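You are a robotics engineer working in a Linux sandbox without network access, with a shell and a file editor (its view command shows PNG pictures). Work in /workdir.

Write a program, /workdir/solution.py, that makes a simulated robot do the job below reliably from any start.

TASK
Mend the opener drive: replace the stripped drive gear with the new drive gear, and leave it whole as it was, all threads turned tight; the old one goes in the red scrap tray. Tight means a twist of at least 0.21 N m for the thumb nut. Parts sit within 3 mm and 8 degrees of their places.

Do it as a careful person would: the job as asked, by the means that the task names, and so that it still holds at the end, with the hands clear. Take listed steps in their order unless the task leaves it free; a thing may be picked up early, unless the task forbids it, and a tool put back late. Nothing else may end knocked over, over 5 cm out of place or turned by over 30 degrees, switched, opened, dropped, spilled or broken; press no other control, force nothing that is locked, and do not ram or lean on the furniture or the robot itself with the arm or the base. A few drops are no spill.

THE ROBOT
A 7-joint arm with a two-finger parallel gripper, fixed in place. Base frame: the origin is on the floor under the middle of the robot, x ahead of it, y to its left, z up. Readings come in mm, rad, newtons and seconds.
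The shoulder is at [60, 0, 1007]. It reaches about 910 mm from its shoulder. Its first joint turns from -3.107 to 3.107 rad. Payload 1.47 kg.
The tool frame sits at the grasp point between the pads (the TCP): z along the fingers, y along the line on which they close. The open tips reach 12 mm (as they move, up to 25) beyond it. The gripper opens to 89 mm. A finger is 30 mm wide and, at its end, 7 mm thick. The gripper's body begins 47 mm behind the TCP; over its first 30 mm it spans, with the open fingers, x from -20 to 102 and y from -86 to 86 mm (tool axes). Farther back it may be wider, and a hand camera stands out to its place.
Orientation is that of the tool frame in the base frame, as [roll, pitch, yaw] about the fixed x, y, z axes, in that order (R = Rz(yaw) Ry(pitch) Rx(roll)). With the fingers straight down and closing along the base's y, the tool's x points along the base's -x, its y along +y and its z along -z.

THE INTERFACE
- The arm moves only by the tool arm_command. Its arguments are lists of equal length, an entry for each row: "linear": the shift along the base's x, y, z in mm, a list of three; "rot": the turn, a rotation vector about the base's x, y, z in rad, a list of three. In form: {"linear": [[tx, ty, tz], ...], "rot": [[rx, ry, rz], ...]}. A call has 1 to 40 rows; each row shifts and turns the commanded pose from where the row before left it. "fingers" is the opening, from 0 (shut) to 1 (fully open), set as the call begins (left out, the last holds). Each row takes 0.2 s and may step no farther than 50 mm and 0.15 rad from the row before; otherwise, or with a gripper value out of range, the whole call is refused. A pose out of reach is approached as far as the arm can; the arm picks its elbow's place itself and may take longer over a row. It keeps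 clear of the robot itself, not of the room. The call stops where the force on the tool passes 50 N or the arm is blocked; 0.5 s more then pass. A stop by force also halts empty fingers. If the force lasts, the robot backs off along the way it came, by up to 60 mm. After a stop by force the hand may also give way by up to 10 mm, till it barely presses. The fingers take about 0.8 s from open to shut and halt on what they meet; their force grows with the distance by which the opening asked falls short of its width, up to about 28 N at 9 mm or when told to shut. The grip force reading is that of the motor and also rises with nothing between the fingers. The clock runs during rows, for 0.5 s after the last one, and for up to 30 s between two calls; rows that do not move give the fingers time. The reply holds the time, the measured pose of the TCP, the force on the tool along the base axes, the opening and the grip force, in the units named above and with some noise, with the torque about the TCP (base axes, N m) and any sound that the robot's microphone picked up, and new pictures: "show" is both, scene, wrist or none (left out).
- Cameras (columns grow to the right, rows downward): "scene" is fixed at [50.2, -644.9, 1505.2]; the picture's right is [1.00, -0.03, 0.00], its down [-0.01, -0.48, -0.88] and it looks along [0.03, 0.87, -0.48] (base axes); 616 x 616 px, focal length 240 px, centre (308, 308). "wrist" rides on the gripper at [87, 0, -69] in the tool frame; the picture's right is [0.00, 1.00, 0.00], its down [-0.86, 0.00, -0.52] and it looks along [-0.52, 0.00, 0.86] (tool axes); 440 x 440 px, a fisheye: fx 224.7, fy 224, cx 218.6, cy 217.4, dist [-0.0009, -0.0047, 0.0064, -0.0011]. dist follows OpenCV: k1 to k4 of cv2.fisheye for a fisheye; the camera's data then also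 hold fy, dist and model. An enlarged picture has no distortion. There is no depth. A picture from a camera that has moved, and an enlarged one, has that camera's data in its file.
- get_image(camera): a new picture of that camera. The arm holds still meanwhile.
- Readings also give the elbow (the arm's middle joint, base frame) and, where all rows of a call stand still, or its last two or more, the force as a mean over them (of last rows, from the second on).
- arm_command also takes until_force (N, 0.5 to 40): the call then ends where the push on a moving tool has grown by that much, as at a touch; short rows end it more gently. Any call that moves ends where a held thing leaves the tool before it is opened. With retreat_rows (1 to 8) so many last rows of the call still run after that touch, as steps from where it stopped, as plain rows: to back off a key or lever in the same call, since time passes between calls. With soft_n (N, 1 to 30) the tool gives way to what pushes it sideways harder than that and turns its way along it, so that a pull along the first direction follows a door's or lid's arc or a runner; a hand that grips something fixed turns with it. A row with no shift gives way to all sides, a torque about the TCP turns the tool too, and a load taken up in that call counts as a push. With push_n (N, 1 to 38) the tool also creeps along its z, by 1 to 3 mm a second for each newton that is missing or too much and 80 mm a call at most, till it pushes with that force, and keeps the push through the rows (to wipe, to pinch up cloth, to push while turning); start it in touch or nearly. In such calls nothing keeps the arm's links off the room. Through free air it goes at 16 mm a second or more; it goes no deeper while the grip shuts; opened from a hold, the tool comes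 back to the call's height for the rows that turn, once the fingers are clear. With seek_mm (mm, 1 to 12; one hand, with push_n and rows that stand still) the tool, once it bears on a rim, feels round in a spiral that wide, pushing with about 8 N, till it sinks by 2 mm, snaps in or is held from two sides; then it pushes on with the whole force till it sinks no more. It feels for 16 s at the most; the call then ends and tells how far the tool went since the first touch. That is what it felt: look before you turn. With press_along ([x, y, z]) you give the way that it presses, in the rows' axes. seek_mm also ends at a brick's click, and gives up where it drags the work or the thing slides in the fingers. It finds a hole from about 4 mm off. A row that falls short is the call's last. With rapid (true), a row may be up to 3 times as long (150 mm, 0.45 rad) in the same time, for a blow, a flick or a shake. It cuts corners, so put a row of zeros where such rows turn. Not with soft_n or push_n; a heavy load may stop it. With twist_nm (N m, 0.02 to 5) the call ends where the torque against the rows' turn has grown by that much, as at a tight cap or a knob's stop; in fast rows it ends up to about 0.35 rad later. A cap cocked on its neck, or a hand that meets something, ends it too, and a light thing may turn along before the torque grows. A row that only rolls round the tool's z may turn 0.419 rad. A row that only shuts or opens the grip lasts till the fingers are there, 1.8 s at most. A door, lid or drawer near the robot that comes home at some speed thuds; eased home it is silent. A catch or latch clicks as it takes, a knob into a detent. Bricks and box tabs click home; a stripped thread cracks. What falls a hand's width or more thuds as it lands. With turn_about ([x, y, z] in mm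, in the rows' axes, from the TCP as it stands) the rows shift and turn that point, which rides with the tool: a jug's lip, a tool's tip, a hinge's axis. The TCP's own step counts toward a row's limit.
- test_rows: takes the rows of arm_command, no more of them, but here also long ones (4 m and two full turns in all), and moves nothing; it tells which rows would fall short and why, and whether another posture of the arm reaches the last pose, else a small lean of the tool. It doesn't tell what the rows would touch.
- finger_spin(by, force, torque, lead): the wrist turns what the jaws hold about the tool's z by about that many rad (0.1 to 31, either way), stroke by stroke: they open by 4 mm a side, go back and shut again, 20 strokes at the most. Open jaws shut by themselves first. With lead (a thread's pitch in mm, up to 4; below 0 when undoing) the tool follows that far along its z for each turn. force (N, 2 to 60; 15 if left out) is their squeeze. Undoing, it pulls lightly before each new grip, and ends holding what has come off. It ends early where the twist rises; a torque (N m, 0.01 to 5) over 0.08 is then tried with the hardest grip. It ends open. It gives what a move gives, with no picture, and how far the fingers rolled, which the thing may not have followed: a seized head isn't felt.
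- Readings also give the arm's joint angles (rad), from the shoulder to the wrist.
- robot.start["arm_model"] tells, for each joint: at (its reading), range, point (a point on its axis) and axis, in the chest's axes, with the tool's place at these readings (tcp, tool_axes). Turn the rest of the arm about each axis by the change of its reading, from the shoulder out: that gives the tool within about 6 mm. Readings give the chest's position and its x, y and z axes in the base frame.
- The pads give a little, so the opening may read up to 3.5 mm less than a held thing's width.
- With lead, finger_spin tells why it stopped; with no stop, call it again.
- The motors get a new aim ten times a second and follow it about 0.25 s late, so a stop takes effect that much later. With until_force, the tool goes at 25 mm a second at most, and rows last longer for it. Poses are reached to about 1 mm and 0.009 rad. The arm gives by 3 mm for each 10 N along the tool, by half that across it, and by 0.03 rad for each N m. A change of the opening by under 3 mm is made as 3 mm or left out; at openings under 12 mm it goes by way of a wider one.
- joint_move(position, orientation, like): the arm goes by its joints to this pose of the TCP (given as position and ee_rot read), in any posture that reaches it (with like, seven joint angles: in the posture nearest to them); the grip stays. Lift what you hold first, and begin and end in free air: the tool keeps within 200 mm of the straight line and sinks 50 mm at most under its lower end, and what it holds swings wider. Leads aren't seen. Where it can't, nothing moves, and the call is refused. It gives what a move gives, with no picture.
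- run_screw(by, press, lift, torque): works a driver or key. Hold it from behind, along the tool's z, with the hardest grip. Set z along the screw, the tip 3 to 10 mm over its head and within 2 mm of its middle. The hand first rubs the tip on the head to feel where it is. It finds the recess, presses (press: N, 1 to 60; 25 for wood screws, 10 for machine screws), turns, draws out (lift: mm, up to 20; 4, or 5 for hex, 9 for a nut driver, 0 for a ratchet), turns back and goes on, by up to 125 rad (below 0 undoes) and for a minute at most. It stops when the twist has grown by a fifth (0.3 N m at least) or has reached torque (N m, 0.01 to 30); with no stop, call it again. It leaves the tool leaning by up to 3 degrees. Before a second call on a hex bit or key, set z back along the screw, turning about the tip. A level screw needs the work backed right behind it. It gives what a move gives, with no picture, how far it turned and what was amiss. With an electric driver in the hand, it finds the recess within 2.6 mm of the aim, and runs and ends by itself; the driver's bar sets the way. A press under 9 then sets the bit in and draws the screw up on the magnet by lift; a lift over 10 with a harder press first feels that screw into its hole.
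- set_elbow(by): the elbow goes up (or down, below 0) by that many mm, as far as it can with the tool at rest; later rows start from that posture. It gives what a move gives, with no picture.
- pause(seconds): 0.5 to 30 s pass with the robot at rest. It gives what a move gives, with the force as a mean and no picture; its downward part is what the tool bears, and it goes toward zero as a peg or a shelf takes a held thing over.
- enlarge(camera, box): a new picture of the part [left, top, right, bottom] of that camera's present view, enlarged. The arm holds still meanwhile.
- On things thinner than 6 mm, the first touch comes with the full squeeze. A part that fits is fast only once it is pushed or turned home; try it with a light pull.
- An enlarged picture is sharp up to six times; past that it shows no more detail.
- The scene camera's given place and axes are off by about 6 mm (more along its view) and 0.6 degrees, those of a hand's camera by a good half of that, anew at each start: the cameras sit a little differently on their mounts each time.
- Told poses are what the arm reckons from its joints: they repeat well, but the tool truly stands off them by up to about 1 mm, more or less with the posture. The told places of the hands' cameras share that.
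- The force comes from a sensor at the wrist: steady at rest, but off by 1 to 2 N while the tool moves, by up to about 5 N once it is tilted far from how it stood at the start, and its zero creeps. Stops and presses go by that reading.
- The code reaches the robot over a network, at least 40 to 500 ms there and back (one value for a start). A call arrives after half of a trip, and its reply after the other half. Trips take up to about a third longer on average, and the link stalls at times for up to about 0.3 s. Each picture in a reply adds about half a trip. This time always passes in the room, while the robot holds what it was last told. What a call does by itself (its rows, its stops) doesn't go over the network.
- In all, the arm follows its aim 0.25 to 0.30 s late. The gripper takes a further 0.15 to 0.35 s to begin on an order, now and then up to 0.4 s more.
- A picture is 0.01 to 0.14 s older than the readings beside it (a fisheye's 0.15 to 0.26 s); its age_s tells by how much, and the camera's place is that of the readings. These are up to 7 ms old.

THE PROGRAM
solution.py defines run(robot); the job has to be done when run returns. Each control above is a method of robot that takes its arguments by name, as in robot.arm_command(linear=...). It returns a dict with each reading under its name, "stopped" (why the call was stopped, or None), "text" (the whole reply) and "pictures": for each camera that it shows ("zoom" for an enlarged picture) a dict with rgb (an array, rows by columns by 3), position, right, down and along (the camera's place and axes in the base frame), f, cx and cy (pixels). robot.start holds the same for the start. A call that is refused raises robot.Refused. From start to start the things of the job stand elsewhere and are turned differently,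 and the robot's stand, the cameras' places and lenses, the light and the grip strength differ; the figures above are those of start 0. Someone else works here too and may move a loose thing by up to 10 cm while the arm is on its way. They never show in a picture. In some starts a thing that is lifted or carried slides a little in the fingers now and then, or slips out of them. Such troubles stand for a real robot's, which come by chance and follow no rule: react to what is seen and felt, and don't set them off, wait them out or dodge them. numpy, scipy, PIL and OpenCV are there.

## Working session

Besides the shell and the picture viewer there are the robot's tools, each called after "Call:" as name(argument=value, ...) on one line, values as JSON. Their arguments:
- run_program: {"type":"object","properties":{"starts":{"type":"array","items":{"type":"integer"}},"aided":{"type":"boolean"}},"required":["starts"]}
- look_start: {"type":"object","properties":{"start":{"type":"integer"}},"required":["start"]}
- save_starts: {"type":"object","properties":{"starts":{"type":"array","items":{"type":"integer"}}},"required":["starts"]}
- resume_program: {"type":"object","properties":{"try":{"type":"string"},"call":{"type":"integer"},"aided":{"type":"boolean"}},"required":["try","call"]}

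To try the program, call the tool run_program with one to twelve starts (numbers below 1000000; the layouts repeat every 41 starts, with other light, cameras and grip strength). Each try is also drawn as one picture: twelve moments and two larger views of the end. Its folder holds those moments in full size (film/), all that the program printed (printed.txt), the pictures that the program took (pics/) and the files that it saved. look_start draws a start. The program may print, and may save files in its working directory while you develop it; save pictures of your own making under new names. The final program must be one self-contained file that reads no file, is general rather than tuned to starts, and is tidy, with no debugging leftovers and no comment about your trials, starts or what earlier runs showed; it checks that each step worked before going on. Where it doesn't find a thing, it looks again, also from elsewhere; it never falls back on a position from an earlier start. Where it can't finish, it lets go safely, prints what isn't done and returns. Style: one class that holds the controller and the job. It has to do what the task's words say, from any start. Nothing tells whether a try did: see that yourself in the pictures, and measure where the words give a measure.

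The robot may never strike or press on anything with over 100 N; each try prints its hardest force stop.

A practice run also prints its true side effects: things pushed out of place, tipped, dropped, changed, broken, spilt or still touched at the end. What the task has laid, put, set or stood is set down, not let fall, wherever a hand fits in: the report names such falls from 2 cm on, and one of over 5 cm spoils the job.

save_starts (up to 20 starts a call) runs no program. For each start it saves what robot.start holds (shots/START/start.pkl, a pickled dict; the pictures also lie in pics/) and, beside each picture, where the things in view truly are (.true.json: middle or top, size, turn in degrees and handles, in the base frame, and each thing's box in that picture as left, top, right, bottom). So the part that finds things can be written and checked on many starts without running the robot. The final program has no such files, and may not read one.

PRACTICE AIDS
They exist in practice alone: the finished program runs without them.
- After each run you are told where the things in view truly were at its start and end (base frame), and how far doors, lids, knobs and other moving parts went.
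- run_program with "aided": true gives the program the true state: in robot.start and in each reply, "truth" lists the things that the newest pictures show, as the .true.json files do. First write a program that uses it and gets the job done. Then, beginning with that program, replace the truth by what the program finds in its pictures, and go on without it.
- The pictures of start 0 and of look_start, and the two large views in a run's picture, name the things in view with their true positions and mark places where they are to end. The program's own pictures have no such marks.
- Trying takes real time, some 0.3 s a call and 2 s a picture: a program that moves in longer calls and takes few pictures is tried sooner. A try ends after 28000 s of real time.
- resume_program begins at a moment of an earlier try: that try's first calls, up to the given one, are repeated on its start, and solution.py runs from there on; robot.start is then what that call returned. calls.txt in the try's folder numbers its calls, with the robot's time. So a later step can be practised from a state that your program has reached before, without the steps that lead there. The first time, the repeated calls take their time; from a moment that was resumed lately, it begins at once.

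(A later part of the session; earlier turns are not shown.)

View /workdir/a.png

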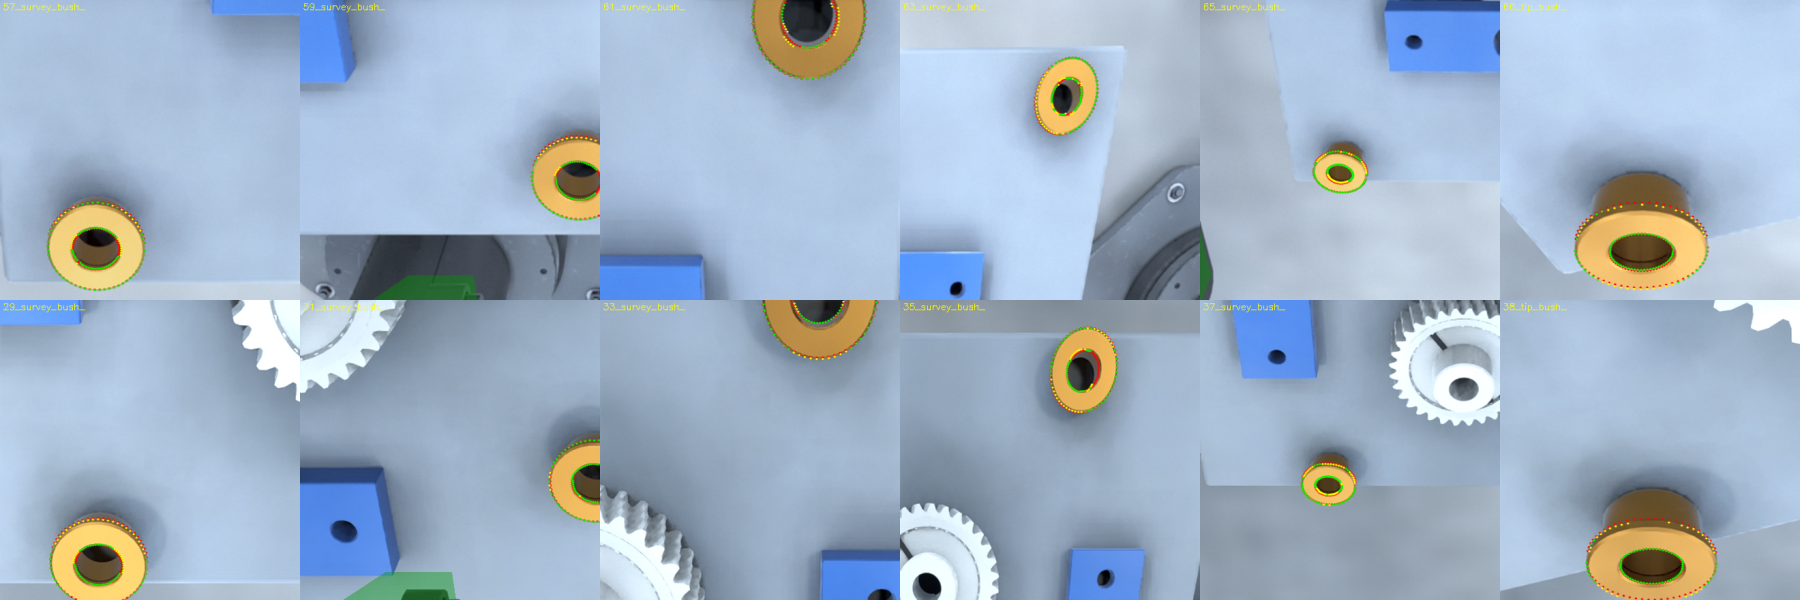

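```bash
cd /workdir && ls && wc -l main.py main_v2.py && sed -n 1,330p main.py
```

```text
__pycache__
a.png
aided.py
an.py
b.png
common.py
dbg.py
dv.py
e1.py
e2.py
e3.py
e4.py
ed.py
h_flip.py
ik.py
m.py
main.py
main_v1.py
main_v2.py
main_v3.py
mech.py
mk.sh
mounts.pkl
ortho.py
pics
runs
shots
show.py
solution.py
start0
t1.py
t10.py
t11.py
t2.py
t3.py
t4.py
t5.py
t6.py
t7.py
t8.py
t9.py
tab.py
u1.py
u2.py
u3.py
u4.py
u5.py
v1.py
vis.py
w1.py
w2.py
w3.py
w4.py
  1296 main.py
  1104 main_v2.py
  2400 total
"""Mends the opener drive: takes the stack off the shaft, puts the stripped gear in the scrap tray,
builds the stack up again on the new gear and turns the thumb nut tight.

Lengths are in mm, angles in rad, forces in N and twists in N m. The drive's frame has its origin on
the bench under the shaft, u along the bracket and v away from the robot. The tool's heading is the
bearing in which its camera looks. A thing's foot is the middle of its underside.
"""
from types import SimpleNamespace as Record

import cv2
import numpy as np
from scipy.spatial.transform import Rotation

X, Y, Z = np.eye(3)
TAU = 2 * np.pi

# The arm and the gripper.
SHOULDER = np.array([60.0, 0.0, 1007.0])
ARM_LENGTH, HAND_LENGTH, WRIST_OFFSET = 643.0, 247.0, 76.0
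FULL_OPENING = 89.0
FINGER_PLAY = 12.0      # how much wider than a part the jaws open
WRIST_SWING = 2.0       # how far the last joint is turned to either side in a stroke
FINGERS_DOWN = np.diag([-1.0, 1.0, -1.0])
TURNING_PITCH = 0.35    # the pitch at which a part is taken that has to be turned over
STEEP, STEEPEST = -0.5, -1.1    # the pitch from which the hand has to point sideways, and the least pitch

# The drive; heights count from the bench.
BENCH_HEIGHT = 740.0    # for the first look only; it is measured afterwards
BRACKET_TOP, SHAFT_TIP, CLEAR_HEIGHT, SURVEY_HEIGHT = 95.5, 122.8, 136.0, 265.0
TRAY_FLOOR = 4.0
THREAD_PITCH, THREAD_LENGTH = 1.5, 9.4
TWIST_AIM, TWIST_ENOUGH = 0.30, 0.24

GOOD_FIT = 0.55         # the share of a thing's edges that has to show where they belong
GLARE = np.log(200)     # the lightness from which a colour may be washed out


# ---------------------------------------------------------------- geometry

def altered(record, **changes):
    return Record(**{**vars(record), **changes})


def wrap(angle, period=TAU):
    return (angle + period / 2) % period - period / 2


def turned(vector):
    """The rotation matrix of a rotation vector (or of many)."""
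    return Rotation.from_rotvec(vector).as_matrix()


def turn_between(start, end):
    return Rotation.from_matrix(end @ start.T).as_rotvec()


def level(bearing):
    """The level unit vector at a bearing (or at many)."""
    return np.stack([np.cos(bearing), np.sin(bearing), np.zeros_like(bearing)], -1)


def bearing_of(vector):
    return np.arctan2(vector[1], vector[0])


def tilt_of(axes):
    return np.arccos(np.clip(axes[2, 2], -1, 1))


def upturned(shape, place):
    """The same pose, told from the part's other end."""
    return altered(place, foot=place.foot + place.axes[:, 2] * shape.height, axes=place.axes * [1, -1, -1])


def lowest(shape, place):
    """The height of a part's lowest point."""
    return min(placed(np.vstack([shape.body, shape.body * [1, 1, 0]]), place.foot, place.axes)[:, 2])


def resting(shape, point, axes, score=1.0):
    """The pose of a part that is turned that way and rests on the level of a point, with its middle over it."""
    foot = point - axes[:, 2] * shape.height / 2
    return Record(foot=foot + Z * (point[2] - lowest(shape, Record(foot=foot, axes=axes))), axes=axes, score=score)


def middle_of(shape, place):
    return place.foot + place.axes[:, 2] * shape.height / 2


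def overturned(shape, place):
    """Whether a round part leans too far to be gripped as it is when it stands."""
    return shape.waist is not None and tilt_of(place.axes) > 0.45


def grip_width(shape, place):
    return 2 * shape.radius if overturned(shape, place) else shape.width


def averted(shape, place, eye):
    """Whether it is a part's underside that faces the eye."""
    return place.axes[:, 2] @ (eye - place.foot) < shape.height / 2


def span(half, step):
    return np.arange(-half, half + step / 2, step)


def grid(*axes):
    return np.stack(np.meshgrid(*axes, indexing='ij'), -1).reshape(-1, len(axes))


def tool_axes(heading, pitch=0.0, roll=0.0):
    """The tool pointing down; pitch leans the fingers toward the heading."""
    return Rotation.from_euler('ZYX', [heading, -pitch, roll]).as_matrix() @ FINGERS_DOWN


def tip_reach(opening):
    """How far the finger tips stand out beyond the TCP at an opening."""
    return np.interp(opening, [0, 18, 30, 44, 60, 76, 89], [24.1, 25.2, 24.7, 23.4, 21.1, 16.9, 12.4])


def in_reach(tcp, tool):
    """Whether the arm reaches this pose (or these places of the TCP)."""
    arm = tcp - HAND_LENGTH * tool[:, 2] - SHOULDER
    along = arm @ tool[:, 2]
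    return np.hypot(np.sqrt((arm ** 2).sum(-1) - along ** 2) - WRIST_OFFSET, along) < ARM_LENGTH


def wrist_angle(tcp, heading):
    """About where the last joint stands at this place (or these places) and heading."""
    return wrap(np.arctan2(tcp[..., 1] - SHOULDER[1], tcp[..., 0] - SHOULDER[0]) - heading - TAU / 2)


def hand_clearance(tcps, tool, opening, obstacles):
    """For each place of the TCP, how far the gripper and its camera stay from the obstacles' points."""
    x, y, z = np.moveaxis((obstacles - tcps[:, None]) @ tool, -1, 0)
    y, jaw, tip = np.abs(y), opening / 2, tip_reach(opening)
    blocks = [(-15, 15, jaw - FINGER_PLAY / 2, jaw + 7, tip), (-15, 15, jaw, jaw + 14, tip - 10),
              (-16, 16, jaw, jaw + 30, -12), (-20, 20, jaw, jaw + 42, -30), (-35, 102, -80, 80, -47),
              (-70, 70, -70, 70, -100)]
    return np.min([np.max([back - x, x - front, inner - y, y - outer, z - end], 0).min(1)
                   for back, front, inner, outer, end in blocks], 0)


# ---------------------------------------------------------------- shapes
# An outline is a row of edge points with outward normals, in its thing's frame. It shows in a colour
# channel as a step of about the given size (outside less inside), read gap mm to either side of it.
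# Where a wall under it faces the camera, the edge that shows is the foot of that wall.

def outline(points, normals, channel, step, gap, wall=0.0, signed=True):
    return Record(points=points, normals=normals, channel=channel, step=step, gap=gap, wall=wall, signed=signed)


def ring(radius, z, count=12):
    return level((np.arange(count) + 0.5) * TAU / count) * radius + Z * z


def circle(radius, z, channel, step, gap, count=24, x=0.0, **more):
    return outline(ring(radius, z, count) + X * x, ring(1, 0, count), channel, step, gap, **more)


def toothed(radius, depth, teeth, z, channel, step, **more):
    angle = np.arange(4 * teeth) * TAU / (4 * teeth)
    normals = level(angle) + level(angle + TAU / 4) * (np.sin(teeth * angle) * depth * teeth / radius)[:, None]
    points = level(angle) * (radius + depth * np.cos(teeth * angle))[:, None] + Z * z
    return outline(points, normals / np.linalg.norm(normals, axis=1, keepdims=True), channel, step, 0.45, **more)


def oblong(length, width, z, channel, step, gap, pitch, **more):
    sides = ((X, length, width), (-X, length, width), (Y, width, length), (-Y, width, length))
    points, normals = zip(*[(normal * out / 2 + np.cross(Z, normal) * s + Z * z, normal) for normal, out, along in sides
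                            for s in span(pitch * ((along / 2 - 4) // pitch), pitch)])
    return outline(np.array(points), np.array(normals), channel, step, gap, **more)


def slab(length, width, z, pitch=8):
    """Points that cover a level rectangle."""
    return grid(*[np.linspace(-side / 2, side / 2, int(side / pitch) + 2) for side in (length, width)], [z])


def lying(shape, radii, channel, step, silhouette=True):
    """A round part on its side, about its middle and with its top toward x: the upper arcs of its two rims, and
    its flanks. The radii are spread evenly from its foot to its top."""
    angles = span(1.0, 0.25) * (1.0 if silhouette else 0.7)
    profile, lines = np.c_[np.linspace(-0.48, 0.48, len(radii)) * shape.height, radii], []
    for x, radius in profile[[0, -1]]:
        arc = X * x + radius * (np.outer(np.sin(angles), Y) + np.outer(np.cos(angles), Z))
        lines.append(outline(arc, np.sign(arc * X), channel, step, 1.2, wall=2 * arc[:, 2:] * silhouette))
    flanks = np.array([(x, side * radius, 0) for x, radius in profile[1:-1] for side in (-1, 1)])
    lines.append(outline(flanks, np.sign(flanks * Y), channel, step, 1.2, signed=silhouette))
    return altered(shape, rough=lines, face=grid((-2, 2), (-4, 4), [min(radii) - 0.5]))


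def drive_gear(label, rim, tints):
    return Record(
        label=label, height=36, radius=34, width=28, tips=24, seat=46.5, teeth=32, period=TAU / 2, stride=2.5,
        waist=11, side=TAU / 4,
        body=np.vstack([ring(34, 22, 32), ring(22, 22, 16), ring(14, 36), [Z * 36]]), face=ring(27, 22), tints=tints,
        rough=[circle(6.75, 36, 'light', 0.3, 2.5), circle(6.75, 36, 'light', 0.3, 1.5), rim],
        exact=[circle(6.7, 36.2, 'light', 0.15, 0.6, 60), toothed(32.45, -1.67, 32, 22, 'light', -0.1)])


# Each part: its size, the width at which it is gripped, the finger tips' height over its foot, its seat on
# the drive, the turn after which it looks the same, the step of a search for it, points on its upper side,
# points on its face with their colours (channel, value, tolerance), and outlines for finding it and for measuring it.
BRACKET_ARMS = grid((-40, -30, 30, 40), (-9, 9), [0])
SHAPES = {
    'nut': Record(
        label='thumb nut', height=12, radius=15, width=30, tips=2, seat=112.5, teeth=24, period=TAU / 24, stride=2,
        waist=6, side=TAU / 4,
        body=np.vstack([ring(15, 12, 16), [Z * 12]]), face=ring(10, 12), tints=[('warm', -0.03, 0.17)],
        rough=[circle(5.8, 12, 'light', 0.25, 2), circle(14.7, 11.5, 'light', 0.08, 2, signed=False)],
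        exact=[circle(5.45, 11.1, 'light', 0.15, 0.6, 30), toothed(14.3, 0.3, 24, 11.3, 'light', -0.1, wall=1.55),
               circle(12.95, 12, 'light', -0.1, 0.3, 60)]),
    'limit': Record(
        label='limit gear', height=16, radius=16, width=32, tips=2.5, seat=96.5, teeth=16, period=TAU / 16, stride=2,
        waist=8, side=TAU / 4,
        body=np.vstack([ring(16, 16, 16), [Z * 16]]), face=ring(10, 16), tints=[('warm', -0.03, 0.17)],
        rough=[circle(7, 16, 'light', 0.1, 2.5), circle(14.8, 16, 'light', 0.4, 3, wall=16)],
        exact=[circle(6.72, 15.6, 'light', 0.08, 0.6, 60), toothed(14.4, 1.23, 16, 15.6, 'light', 0.1, signed=False)]),
    'bracket': Record(
        label='shaft bracket', height=10, radius=65, width=36, tips=1.5, seat=85.5, teeth=0, period=TAU / 2, stride=4,
        waist=None, side=TAU / 4,
        body=slab(126, 36, 10), face=BRACKET_ARMS + Z * 10, tints=[('warm', -0.45, 0.28)],
        rough=[oblong(126, 36, 10, 'warm', 0.2, 6, 9, wall=10), oblong(126, 36, 10, 'warm', 0.2, 3, 9, wall=10)],
        exact=[oblong(126, 36, 10, 'warm', 0.1, 0.8, 2, wall=10), circle(11.75, 10, 'light', 0.1, 0.6, 40, signed=False),
               circle(4.25, 10, 'light', 0.1, 0.6, x=-50, signed=False), circle(4.25, 10, 'light', 0.1, 0.6, x=50, signed=False)]),
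    'bush': Record(
        label='bronze bushing', height=14, radius=14, width=22, tips=4.3, seat=82.5, teeth=0, period=TAU / 16, stride=1.5,
        waist=1.5, side=1.83,
        body=np.vstack([ring(14, 3, 16), ring(11, 14)]),
        face=ring(8.4, 14), tints=[('warm', 0.55, 0.27), ('red', 0.2, 0.17)],
        rough=[circle(6.75, 14, 'light', 0.2, 1.6), circle(10.3, 14, 'light', 0.1, 1.6, signed=False)],
        exact=[circle(6.75, 14, 'light', 0.15, 0.6, 60), circle(9.9, 14, 'light', -0.1, 0.5, 60),
               circle(14, 2.5, 'warm', -0.1, 0.6, 40, wall=2)]),
    'old': drive_gear('stripped drive gear', circle(32, 22, 'red', 0.06, 4.5, signed=False),
                      [('warm', 0.36, 0.22), ('red', 0.1, 0.13)]),
    'new': drive_gear('new drive gear', circle(32, 22, 'light', -0.1, 4.5), [('warm', 0.0, 0.17)]),
    'tray': Record(
        label='scrap tray', height=30, radius=90, teeth=0, period=TAU / 4, stride=5,
        body=np.vstack([oblong(side, side, 30, None, 0, 0, 6).points for side in (130, 122)] + [slab(110, 110, TRAY_FLOOR, 14)]),
        face=ring(52, TRAY_FLOOR), tints=[('red', 0.55, 0.3)],
        rough=[oblong(130, 130, 30, 'red', -0.2, 9, 14, wall=30), oblong(130, 130, 30, 'red', -0.2, 5, 14, wall=30)]),
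}
# The parts whose underside looks otherwise than their top, each as if it stood on its head.
UNDERSIDES = {
    'bush': altered(SHAPES['bush'], face=ring(10.5, 14),
                    rough=[circle(6.75, 14, 'light', 0.2, 1.6), circle(14, 14, 'warm', -0.2, 2, wall=3)],
                    exact=[circle(6.75, 14, 'light', 0.15, 0.6, 60), circle(14, 13.5, 'warm', -0.1, 0.6, 60, wall=2)]),
}
LYING = {
    'nut': lying(SHAPES['nut'], [14.6] * 7, 'light', -0.15, silhouette=False),
    'limit': lying(SHAPES['limit'], [15] * 7, 'light', 0.3),
    'bush': lying(SHAPES['bush'], [13.8, 14] + [11] * 6 + [10.3], 'warm', -0.25),
}
STACK = ('nut', 'limit', 'bracket', 'bush', 'old')
DRIVE = Record(
    height=BRACKET_TOP, radius=100, period=TAU / 2, stride=4, face=BRACKET_ARMS + Z * BRACKET_TOP, tints=[('warm', -0.45, 0.28)],
    body=np.vstack([slab(160, 120, 18, 10), slab(126, 92, 40, 12), ring(6, SHAFT_TIP, 6)]
                   + [ring(7, 85, 6) + X * u for u in (-50, 50)] + [[[u, 0, 102]] for u in (-50, 50)]),
    rough=[oblong(126, 36, BRACKET_TOP, 'warm', 0.2, 6, 9, wall=10), oblong(160, 120, 18, 'warm', -0.15, 8, 14, wall=18)],
    exact=[oblong(125.9, 35.9, BRACKET_TOP, 'warm', 0.1, 0.8, 2, wall=10), circle(4.1, SHAFT_TIP, 'light', -0.25, 0.6, 72)])


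# ---------------------------------------------------------------- pictures

def project(view, points):
    """The pixels at which points of the base frame show."""
    x, y, z = np.moveaxis((points - view.eye) @ view.axes, -1, 0)
    lens = view.lens
    if lens.get('model') == 'fisheye':
        r = np.hypot(x, y) + 1e-9
        t = np.arctan2(r, z)
        scale = t * np.polyval([*lens['dist'][::-1], 1], t * t) / r
    else:
        scale = 1 / np.maximum(z, 1e-3)
    return np.stack([lens['cx'] + lens['f'] * scale * x, lens['cy'] + lens.get('fy', lens['f']) * scale * y], -1)


def remount(view, mount):
    """Corrects the told place of a camera by a shift and a turn in the tool's axes."""
    lens = view.lens
    view.eye = lens['position'] + view.tool @ mount[:3]
    view.axes = turned(view.tool @ mount[3:]) @ np.array([lens['right'], lens['down'], lens['along']]).T
    return view


def make_view(picture, tcp, tool, mount, opening=None):
    """A picture as three channels whose steps hardly depend on the light. Given the opening, the gripper
    is blanked out."""
    view = remount(Record(lens=picture, tcp=tcp, tool=tool), mount)
    rgb = cv2.GaussianBlur(picture['rgb'].astype(np.float32), (0, 0), 0.8)
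    if opening is not None:
        mask = np.zeros(rgb.shape[:2], np.uint8)
        jaw, tip = opening / 2 + 1, tip_reach(opening)
        finger = [(jaw, tip), (jaw + 9, tip), (jaw + 22, -10), (72, -36), (jaw, -47)]
        solids = [np.array([(x, side * y, z) for x in (-15, 16) for y, z in finger]) for side in (-1, 1)]
        for corners in solids + [grid((-25, 35), (y, y + 25), (-44, -75)) for y in range(-100, 100, 25)]:
            cv2.fillConvexPoly(mask, cv2.convexHull(project(view, corners @ tool.T + tcp).astype(np.int32)), 1)
        if picture.get('model') == 'fisheye':
            rows, columns = np.indices(mask.shape)
            mask[np.hypot(columns - picture['cx'], rows - picture['cy']) > 1.05 * picture['f']] = 1
        rgb[mask > 0] = np.nan
    r, g, b = np.moveaxis(rgb, -1, 0)
    view.channels = {'light': np.log((r + g + b) / 3 + 15), 'warm': (r - b) / (r + b + 20), 'red': (r - g) / (r + g + 20)}
    return view


def read(view, channel, pixels):
    """The channel's values at these pixels; NaN where the picture shows nothing."""
    flat = pixels.reshape(-1, 2).astype(np.float32)
    rows = np.resize(flat, (len(flat) // 1024 + 1, 1024, 2))
    values = cv2.remap(view.channels[channel], rows, None, cv2.INTER_LINEAR, borderValue=np.nan)
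    return values.ravel()[:len(flat)].reshape(pixels.shape[:-1])


def placed(points, foot, axes):
    """A thing's points in the base frame, for one pose or many."""
    return points @ np.swapaxes(axes, -1, -2) + foot[..., None, :]


def placed_outline(view, line, foot, axes):
    points, normals = placed(line.points, foot, axes), line.normals @ np.swapaxes(axes, -1, -2)
    if np.any(line.wall):
        facing = ((view.eye - points) * normals).sum(-1, keepdims=True) > 0
        points = points - facing * line.wall * axes[..., None, :, 2]
    return points, normals


def seen_mean(values):
```

```bash
cd /workdir && sed -n 330,720p main.py
```

```text
def seen_mean(values):
    """The mean over the last axis; it counts for less where under half of the values are seen."""
    return np.nansum(values, -1) / np.maximum(np.isfinite(values).sum(-1), values.shape[-1] / 2)


def tint_match(view, points, channel, value, tolerance):
    """How well the colour at each point matches, from 0 to 1; glare may hide any colour."""
    pixels = project(view, points)
    match = 1 / (1 + ((read(view, channel, pixels) - value) / tolerance) ** 6)
    return np.maximum(match, 0.8 * (read(view, 'light', pixels) > GLARE))


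def colour_likeness(view, shape, feet, axes):
    """How well a shape's colours show at each of many poses, from 0 to 1."""
    return np.prod([seen_mean(tint_match(view, placed(shape.face, feet, axes), *tint)) for tint in shape.tints], 0)


def likeness(view, lines, feet, axes):
    """How well the outlines show at each of many poses, from 0 to 1."""
    scores = []
    for line in lines:
        points, normals = placed_outline(view, line, feet, axes)
        inner, outer = (read(view, line.channel, project(view, points + side * line.gap * normals)) for side in (-1, 1))
        rise = np.tanh((outer - inner) / line.step)
        scores.append(seen_mean(rise if line.signed else np.abs(rise)))
    return np.prod(np.clip(scores, 0, 1), 0) ** (1 / len(lines))


def search(view, shape, centre, half, turns=None):
    """The likeliest places of a shape that stands level at the centre's height, within half of it."""
    offsets = grid(span(half, shape.stride), span(half, shape.stride), [0])
    feet, large = centre + offsets[np.linalg.norm(offsets, axis=1) < 1.15 * half], shape.radius > 40
    probes = ring(np.hypot(*shape.face[0, :2]), shape.face[0, 2], 10 if large else 4)
    for tint in shape.tints:
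        feet = feet[(tint_match(view, feet[:, None] + probes, *tint) > 0.17).sum(1) >= (2 if large else 3)]
    if not len(feet):
        return []
    if turns is None:
        turns = turned(np.outer(np.arange(0, shape.period, 0.1) if large else [0.0], Z))
    scores = np.hstack([[likeness(view, shape.rough, some, axes) * colour_likeness(view, shape, some, axes) for axes in turns]
                        for some in np.array_split(feet, len(feet) // 2000 + 1)])
    best, places = scores.max(0), []
    while len(places) < 4 and best.max() > 0:
        k = np.argmax(best)
        places.append(Record(score=best[k], foot=feet[k], axes=turns[np.argmax(scores[:, k])]))
        best[np.linalg.norm(feet - feet[k], axis=1) < shape.radius] = 0
    return places


def search_lying(view, name, centre, half):
    """The likeliest poses of a round part that lies on its side with bare bench round most of it."""
    shape, places = SHAPES[name], []
    stride, step = (2.5, TAU / 24) if half > 20 else (0.7, TAU / 72)
    middle = middle_of(shape, resting(shape, centre, turned(Y * shape.side)))
    turns = turned(np.outer(np.arange(0, TAU, step), Z)) @ turned(Y * (shape.side - TAU / 4))
    for found in search(view, altered(LYING[name], stride=stride), middle, half, turns):
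        below = np.append(found.foot[:2], centre[2])
        around = read(view, 'light', project(view, below + ring(2 * shape.radius, 0, 24)))
        if np.isfinite(around).any() and np.mean(np.abs(around - np.nanmedian(around)) < 0.15) > 0.5:
            places.append(resting(shape, below, found.axes @ turned(Y * TAU / 4), found.score))
    return places


def find_edges(view, line, foot, axes, reach):
    """Looks for an outline's edge up to reach mm to both sides of it. Gives the points (in the thing's
    frame) whose edge shows, the edge's pixels, its normals in mm per pixel and how many points are in view."""
    points, normals = placed_outline(view, line, foot, axes)
    pixels = project(view, points)
    along = project(view, points + 0.1 * np.cross(axes[:, 2], normals)) - pixels
    across = along[:, ::-1] * [1, -1] / (np.linalg.norm(along, axis=1, keepdims=True) + 1e-12)
    across *= np.sign((across * (project(view, points + 0.1 * normals) - pixels)).sum(1, keepdims=True))
    size = np.linalg.norm(points - view.eye, axis=1).mean() / view.lens['f']
    half = np.ceil(max(reach / size, 1.5))
    offsets = span(half + 2, 0.5)
    profile = read(view, line.channel, pixels[:, None] + offsets[:, None] * across[:, None])
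    rise = (profile[:, 6:] - profile[:, :-6]) / line.step
    visible = np.isfinite(rise).all(1)
    rise, offsets = np.nan_to_num(rise if line.signed else np.abs(rise)), offsets[3:-3]
    peaks = rise[:, 1:-1] * (rise[:, 1:-1] >= np.maximum(rise[:, :-2], rise[:, 2:]))
    best = np.argmax(peaks * np.exp(-0.5 * (offsets[1:-1] / half) ** 2), 1) + 1
    before, peak, after = (rise[np.arange(len(best)), best + k] for k in (-1, 0, 1))
    shift = offsets[best] + 0.25 * np.clip((before - after) / np.minimum(before - 2 * peak + after, -1e-9), -2, 2)
    good = visible & (peak > 0.4) & (peak >= before) & (peak >= after)
    return Record(view=view, points=((points - foot) @ axes)[good], pixels=(pixels + shift[:, None] * across)[good],
                  across=across[good] * size, visible=visible.sum())


def misfits(found, foot, axes):
    """How far, in mm, the found edges lie from where this pose would put them."""
    return np.concatenate([((project(edges.view, placed(edges.points, foot, axes)) - edges.pixels) * edges.across).sum(1)
                           for edges in found])


def adjust(errors_of, values, guess, slack, scale):
    """Least squares that pays little heed to errors over scale and holds the values within slack of the guess."""
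    for _ in range(8):
        errors = errors_of(values)
        slopes = np.stack([(errors_of(values + step) - errors) * 1e3 for step in np.diag(slack) * 1e-3])
        weighted = slopes * 4 / (1 + (errors / scale) ** 2)
        pull = weighted @ errors + (values - guess) / slack
        values = values - slack * np.linalg.solve(weighted @ slopes.T + np.eye(len(values)), pull)
    return values


def moved(shape, place, values, hinges=np.eye(3)):
    """The pose after a shift of the part's top, a tilt about it and a turn about the part's own axis."""
    axes = turned(values[..., 3:5] @ hinges[:, :2].T) @ place.axes @ turned(values[..., 5:] * Z)
    return place.foot + values[..., :3] + (place.axes[:, 2] - axes[..., 2]) * shape.height, axes


def fit_part(view, shape, pose_of, guess, slack):
    """Fits a part's edges. pose_of(values) gives its foot and axes, the last value being its turn about its
    own axis. Gives the pose, with the share of the edges that fit it as its score."""
    def refit(values, lines, reach, centre, room):
        found = [find_edges(view, line, *pose_of(values), reach) for line in lines]
        return found, adjust(lambda trial: misfits(found, *pose_of(trial)), values, centre, room, reach / 3)

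    values, reaches = np.array(guess, float), (1.2 * shape.stride, 0.6 * shape.stride, 0.8, 0.6)
    if shape.teeth:
        for reach in reaches[:3]:
            _, values = refit(values, shape.exact[:1], reach, values, 0.04 * slack)
        foot, axes = pose_of(values)
        turns = span(0.5, 1 / 12) * TAU / shape.teeth
        values[-1] += turns[np.argmax(likeness(view, shape.exact[1:2], foot, axes @ turned(np.outer(turns, Z))))]
        reaches = (1.0, 0.7, 0.5)
    for reach in reaches:
        found, values = refit(values, shape.exact, reach, np.append(guess[:-1], values[-1]), slack)
    foot, axes = pose_of(values)
    expected = max(sum(edges.visible for edges in found), 0.4 * sum(len(line.points) for line in shape.exact))
    return Record(foot=foot, axes=axes, score=(np.abs(misfits(found, foot, axes)) < 0.3).sum() / expected)


def best_fit(view, shape, pose_of, tried, slack, lines):
    """The fit that starts from the expected pose, unless one from the likeliest of the tried ones is clearly better."""
    scores = likeness(view, lines, *pose_of(tried))
    starts = [np.zeros(6)]
    for _ in range(5):
        starts.append(tried[np.argmax(scores)])
        scores[(np.abs(tried - starts[-1]) < [3, 3, 3, 0.1, 0.1, 0.1]).all(1)] = 0
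    fits = [fit_part(view, shape, pose_of, start, np.array(slack)) for start in starts]
    return max(fits, key=lambda fit: fit.score + 0.06 * (fit is fits[0]))


def fit_loose(view, shape, place, bench):
    """Fits a part near a place: standing on the bench, unless another pose fits clearly better."""
    top = place.foot + place.axes[:, 2] * shape.height
    ray = (top - view.eye) / (top - view.eye)[2]
    sideways, tilts = span(3 * shape.stride, shape.stride), span(0.3, 0.15)
    tried = grid(sideways, sideways, span(16, 8), tilts, tilts, [0])
    tried[:, :3] = tried[:, :3] * [1, 1, 0] + tried[:, 2:3] * ray
    fit = best_fit(view, shape, lambda values: moved(shape, place, values, place.axes), tried,
                   [6, 6, 8, 0.2, 0.2, 0.3], shape.rough)
    top = fit.foot + fit.axes[:, 2] * shape.height
    standing = Record(foot=top + (bench + shape.height - top[2]) * ray - Z * shape.height,
                      axes=turned(Z * bearing_of(fit.axes[:, 0])))
    flat = fit_part(view, shape, lambda values: moved(shape, standing, values), np.zeros(6),
                    np.array([6, 6, 0.4, 1e-3, 1e-3, 0.3]))
    fit = flat if flat.score > fit.score - 0.12 and tilt_of(fit.axes) < 0.8 else fit
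    fit.score += 0.25 * likeness(view, shape.rough, fit.foot, fit.axes) - 0.2
    fit.score *= colour_likeness(view, shape, fit.foot, fit.axes) > 0.4
    return fit


def along_slot(view, place):
    """A drive gear's axes with x along the dark line that marks its slot; that lies between two teeth."""
    turns = np.arange(16) * TAU / 32
    line = grid(np.r_[-22:-15, 16:23], [0], [21])
    left, middle, right = (read(view, 'light', project(view, placed(line + Y * y, place.foot, place.axes @ turned(np.outer(turns, Z)))))
                           for y in (-2.5, 0, 2.5))
    return place.axes @ turned(Z * turns[np.argmax(np.nansum(np.clip(np.minimum(left, right) - middle, 0, 0.5), 1))])


class Mechanic:
    """Drives the arm, keeps track of where the parts are, and does the job.

    InterruptedError means that a part left the fingers, RuntimeError that the job can't go on."""

    def __init__(self, robot):
        self.robot, self.reply = robot, robot.start
        self.aim, self.aim_tool = self.tcp, self.tool   # the commanded pose
        self.at_rest = True
        self.mount = np.zeros(6)                        # the measured error of the hand camera's told place
        self.origin, self.bearing = np.zeros(3), 0.0    # the drive's frame
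        self.places = {}                                # foot and axes of each thing that is not in the hand
        self.mounted = set()                            # the parts that are on the shaft
        self.held, self.hold = None, None               # the part in the hand, and its pose in the tool frame
        self.taken = []                                 # points where something unknown was in the way

    # ------------------------------------------------------------ the arm

    @property
    def tcp(self):
        return np.array(self.reply['position'])

    @property
    def tool(self):
        return Rotation.from_euler('xyz', self.reply['ee_rot']).as_matrix()

    @property
    def force(self):
        return np.array(self.reply['force'])

    @property
    def wrist(self):
        return self.reply['joint angles'][6]

    @property
    def heading(self):
        return self.angles(self.tool)[0]

    def at(self, u, v, height):
        """A point of the drive's frame in the base frame."""
        return self.origin + turned(Z * self.bearing) @ [u, v, height]

    def angles(self, tool):
        """Heading, pitch and roll, the heading within the half turns to either side of the wrist's middle."""
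        heading, pitch, roll = Rotation.from_matrix(tool @ FINGERS_DOWN).as_euler('ZYX')
        middle = self.bearing - TAU / 4
        return np.array([middle + wrap(heading - middle), -pitch, roll])

    def send(self, shifts, turns, **options):
        """Runs rows and keeps track of the commanded pose. Tells whether they were stopped."""
        self.reply = self.robot.arm_command(linear=np.array(shifts).tolist(), rot=np.array(turns).tolist(), **options)
        self.at_rest = False
        stop, total = self.reply['stopped'] or '', np.sum(shifts, 0)
        if "row's line" in stop:
            self.aim = self.aim + total * ((self.tcp - self.aim) @ total) / max(total @ total, 1e-9)
        elif stop or 'out of reach' in self.reply['text']:
            self.aim, self.aim_tool = self.tcp, self.tool
        else:
            self.aim = self.aim + total
            for turn in turns:
                self.aim_tool = turned(turn) @ self.aim_tool
        if self.held and ('left the tool' in stop or self.reply['grip_width'] < self.hold.width - 8):
            raise InterruptedError
        return bool(stop)

    def glide(self, tcp, tool, step, **options):
        """Moves straight to a pose, drawing in where the way leaves the arm's reach. Tells whether it was stopped."""
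        start, end = np.append(self.aim, self.angles(self.aim_tool)), np.append(tcp, self.angles(tool))
        count = int(max(np.linalg.norm((end - start)[:3]) / step, np.linalg.norm((end - start)[3:]) / 0.13)) + 1
        points, tools = [self.aim], [self.aim_tool]
        for pose in np.linspace(start, end, count + 1)[1:]:
            point, axes = pose[:3], tool_axes(*pose[3:])
            while not in_reach(point, axes):
                point = point - level(bearing_of(point - SHOULDER))
            points.append(point)
            tools.append(axes)
        shifts, turns = np.diff(points, axis=0), [turn_between(*pair) for pair in zip(tools, tools[1:])]
        return any(self.send(shifts[k:k + 40], turns[k:k + 40], **options) for k in range(0, count, 40))

    def settle(self):
        """In free air, brings the tracked command back near the measured pose. Tells whether it had strayed."""
        shift, turn = self.aim - self.tcp, turn_between(self.tool, self.aim_tool)
        self.aim, self.aim_tool = self.tcp + np.clip(shift, -0.6, 0.6), turned(np.clip(turn, -0.006, 0.006)) @ self.tool
        return np.abs(shift).max() > 0.9 or np.abs(turn).max() > 0.009

    def go(self, tcp, tool=None, step=25, **options):
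        """Moves to a pose in free air. With until_force, tells whether it touched something on the way."""
        tool = self.aim_tool if tool is None else tool
        for _ in range(2):
            if self.glide(tcp, tool, step, **options):
                if 'until_force' not in options:
                    raise RuntimeError('the arm ran into something')
                return True
            if not self.settle():
                break
        return False

    def shift(self, by, wait=0):
        """A short move from the commanded pose, for a hand that is under load."""
        self.send([by] + [0 * Z] * wait, [0 * Z] * (wait + 1))

    def feel(self, height, force, step=2):
        """Moves up or down by that much. Tells whether it was stopped by that force."""
        return self.glide(self.aim + Z * height, self.aim_tool, step, until_force=force)

    def roll(self, angle, rise=0.0, step=0.3, wait=0, **options):
        """Turns the upright hand about its own axis, counterclockwise from above. Tells whether it was stopped."""
        count = int(abs(angle) / step) + 1
        return self.send([Z * rise / count] * count + [0 * Z] * wait,
                         [-self.aim_tool[:, 2] * angle / count] * count + [0 * Z] * wait, **options)

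    def swing(self, angle, rise=0.0, **options):
        """Turns the hand about the shaft, however it leans. Tells whether it was stopped."""
        count = int(abs(angle) / 0.14) + 1
        arms = turned(np.outer(np.linspace(0, angle, count + 1), Z)) @ (self.aim - self.origin)
        return self.send(np.diff(arms, axis=0) + Z * rise / count, [Z * angle / count] * count, **options)

    def travel_height(self):
        """The TCP's height at which the fingers and what they hold pass over the drive."""
        return self.origin[2] + CLEAR_HEIGHT + max(self.overhang(self.aim_tool) if self.held else 0, 27)

    def rise(self, step=12):
        if self.aim[2] < self.travel_height() - 2:
            self.go(np.append(self.aim[:2], self.travel_height()), step=step)

    def travel(self, tcp, tool, **options):
        """Goes up if need be, and across to the pose or to above it."""
        self.rise()
        self.go(np.append(tcp[:2], max(tcp[2], self.travel_height())), tool, 20 if self.held else 30, **options)

    def straighten(self):
        """Points the hand down again and lifts the elbow, which a steep pitch lets sink to one side."""
        self.go(self.aim, tool_axes(self.heading))
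        self.reply = self.robot.set_elbow(by=200)
        self.settle()

    def open_jaws(self, opening):
        self.held = None
        self.send([0 * Z], [0 * Z], fingers=min(opening / FULL_OPENING, 1.0))

    def close_jaws(self, width):
        """Grips. Tells whether the jaws stopped at that width; if not, they open again."""
        self.send([0 * Z], [0 * Z], fingers=0.0)
        if -4.5 < self.reply['grip_width'] - width < 2.5:
            return True
        self.open_jaws(max(width, self.reply['grip_width']) + FINGER_PLAY)
        return False

    def pause(self, seconds=0.5):
        self.reply, self.at_rest = self.robot.pause(seconds=seconds), True

    # ------------------------------------------------------------ seeing

    def look(self, point=None, radius=0.0):
        """A picture of the hand's camera; given a point, enlarged to show that far round it."""
        if not self.at_rest:
            self.pause()
        if point is None:
            picture = self.robot.get_image(camera='wrist')['pictures']['wrist']
        else:
            start = self.robot.start
            start_tool = Rotation.from_euler('xyz', start['ee_rot']).as_matrix()
            camera = remount(Record(lens=start['pictures']['wrist'], tool=start_tool), self.mount)
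            point_then = start['position'] + start_tool @ self.tool.T @ (point - self.tcp)
            size = camera.lens['rgb'].shape[0]
            half = int(np.clip(camera.lens['f'] * np.arctan(radius / np.linalg.norm(point_then - camera.eye)), size / 12 + 1, size / 3))
            x, y = np.clip(project(camera, point_then), half, size - half).astype(int).tolist()
            picture = self.robot.enlarge(camera='wrist', box=[x - half, y - half, x + half, y + half])['pictures']['zoom']
        return make_view(picture, self.tcp, self.tool, self.mount, self.reply['grip_width'])

    def jump(self, tcp, heading):
        """Goes by the joints to a pose high over the bench, with the elbow up and the wrist unwound."""
        tool = tool_axes(heading)
        while not in_reach(tcp, tool):
            tcp = tcp - level(bearing_of(tcp - SHOULDER))
        posture = [bearing_of(tcp - SHOULDER), 0.3, 0, 1.4, 0, 1.4, wrist_angle(tcp, heading)]
        try:
            self.reply = self.robot.joint_move(position=tcp.tolist(), like=[float(angle) for angle in posture],
                                               orientation=Rotation.from_matrix(tool).as_euler('xyz').tolist())
            self.aim, self.aim_tool, self.at_rest = tcp, tool, False
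            self.settle()
        except self.robot.Refused:
            self.go(tcp, tool)

    def drive_in(self, view, least):
        """Takes the drive's frame from a view; tells whether that shows it well enough."""
        found = search(view, DRIVE, SHOULDER * [1, 1, 0] + Z * BENCH_HEIGHT, 720)
        if not found or found[0].score < least:
            return False
        square = bearing_of(found[0].foot - SHOULDER) - TAU / 4
        self.origin, self.bearing = found[0].foot, square + wrap(bearing_of(found[0].axes[:, 0]) - square, TAU / 2)
        return True

    def first_views(self):
        """The pictures of the start, then looks to all sides from high up."""
        pictures, tcp, tool = self.robot.start['pictures'], self.tcp, self.tool
        yield make_view(pictures['wrist'], tcp, tool, self.mount, self.reply['grip_width'])
        yield make_view(pictures['scene'], tcp, tool, self.mount)
        for bearing in bearing_of(tcp - SHOULDER) + np.array([0.0, -0.7, 0.7, -1.4, 1.4]):
            self.bearing = bearing - TAU / 4
            self.jump(SHOULDER + level(bearing) * 450 + Z * 120, self.bearing)
            yield self.look()

    def find_drive(self):
        """Finds the drive, makes sure of it from above, and measures it."""
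        for view in self.first_views():
            if self.drive_in(view, 0.35):
                self.jump(self.at(0, -60, SURVEY_HEIGHT + 20), self.bearing)
                if self.drive_in(self.look(), 0.45) and self.calibrate():
                    self.mounted = set(STACK)
                    self.places = {name: self.seat(name) for name in STACK}
                    return
        raise RuntimeError('the drive was not found')

    def calibrate(self):
        """Looks at the drive from all round, and fits its frame together with the error of the camera's mount."""
        views = []
        for u, v, height, turn, pitch, roll in (
                (0, -60, 265, 0, 0, 0), (0, 0, 220, 0, 0, 0), (0, 0, 162, 0, 0, 0), (-30, 0, 185, 0, 0.35, 0),
```

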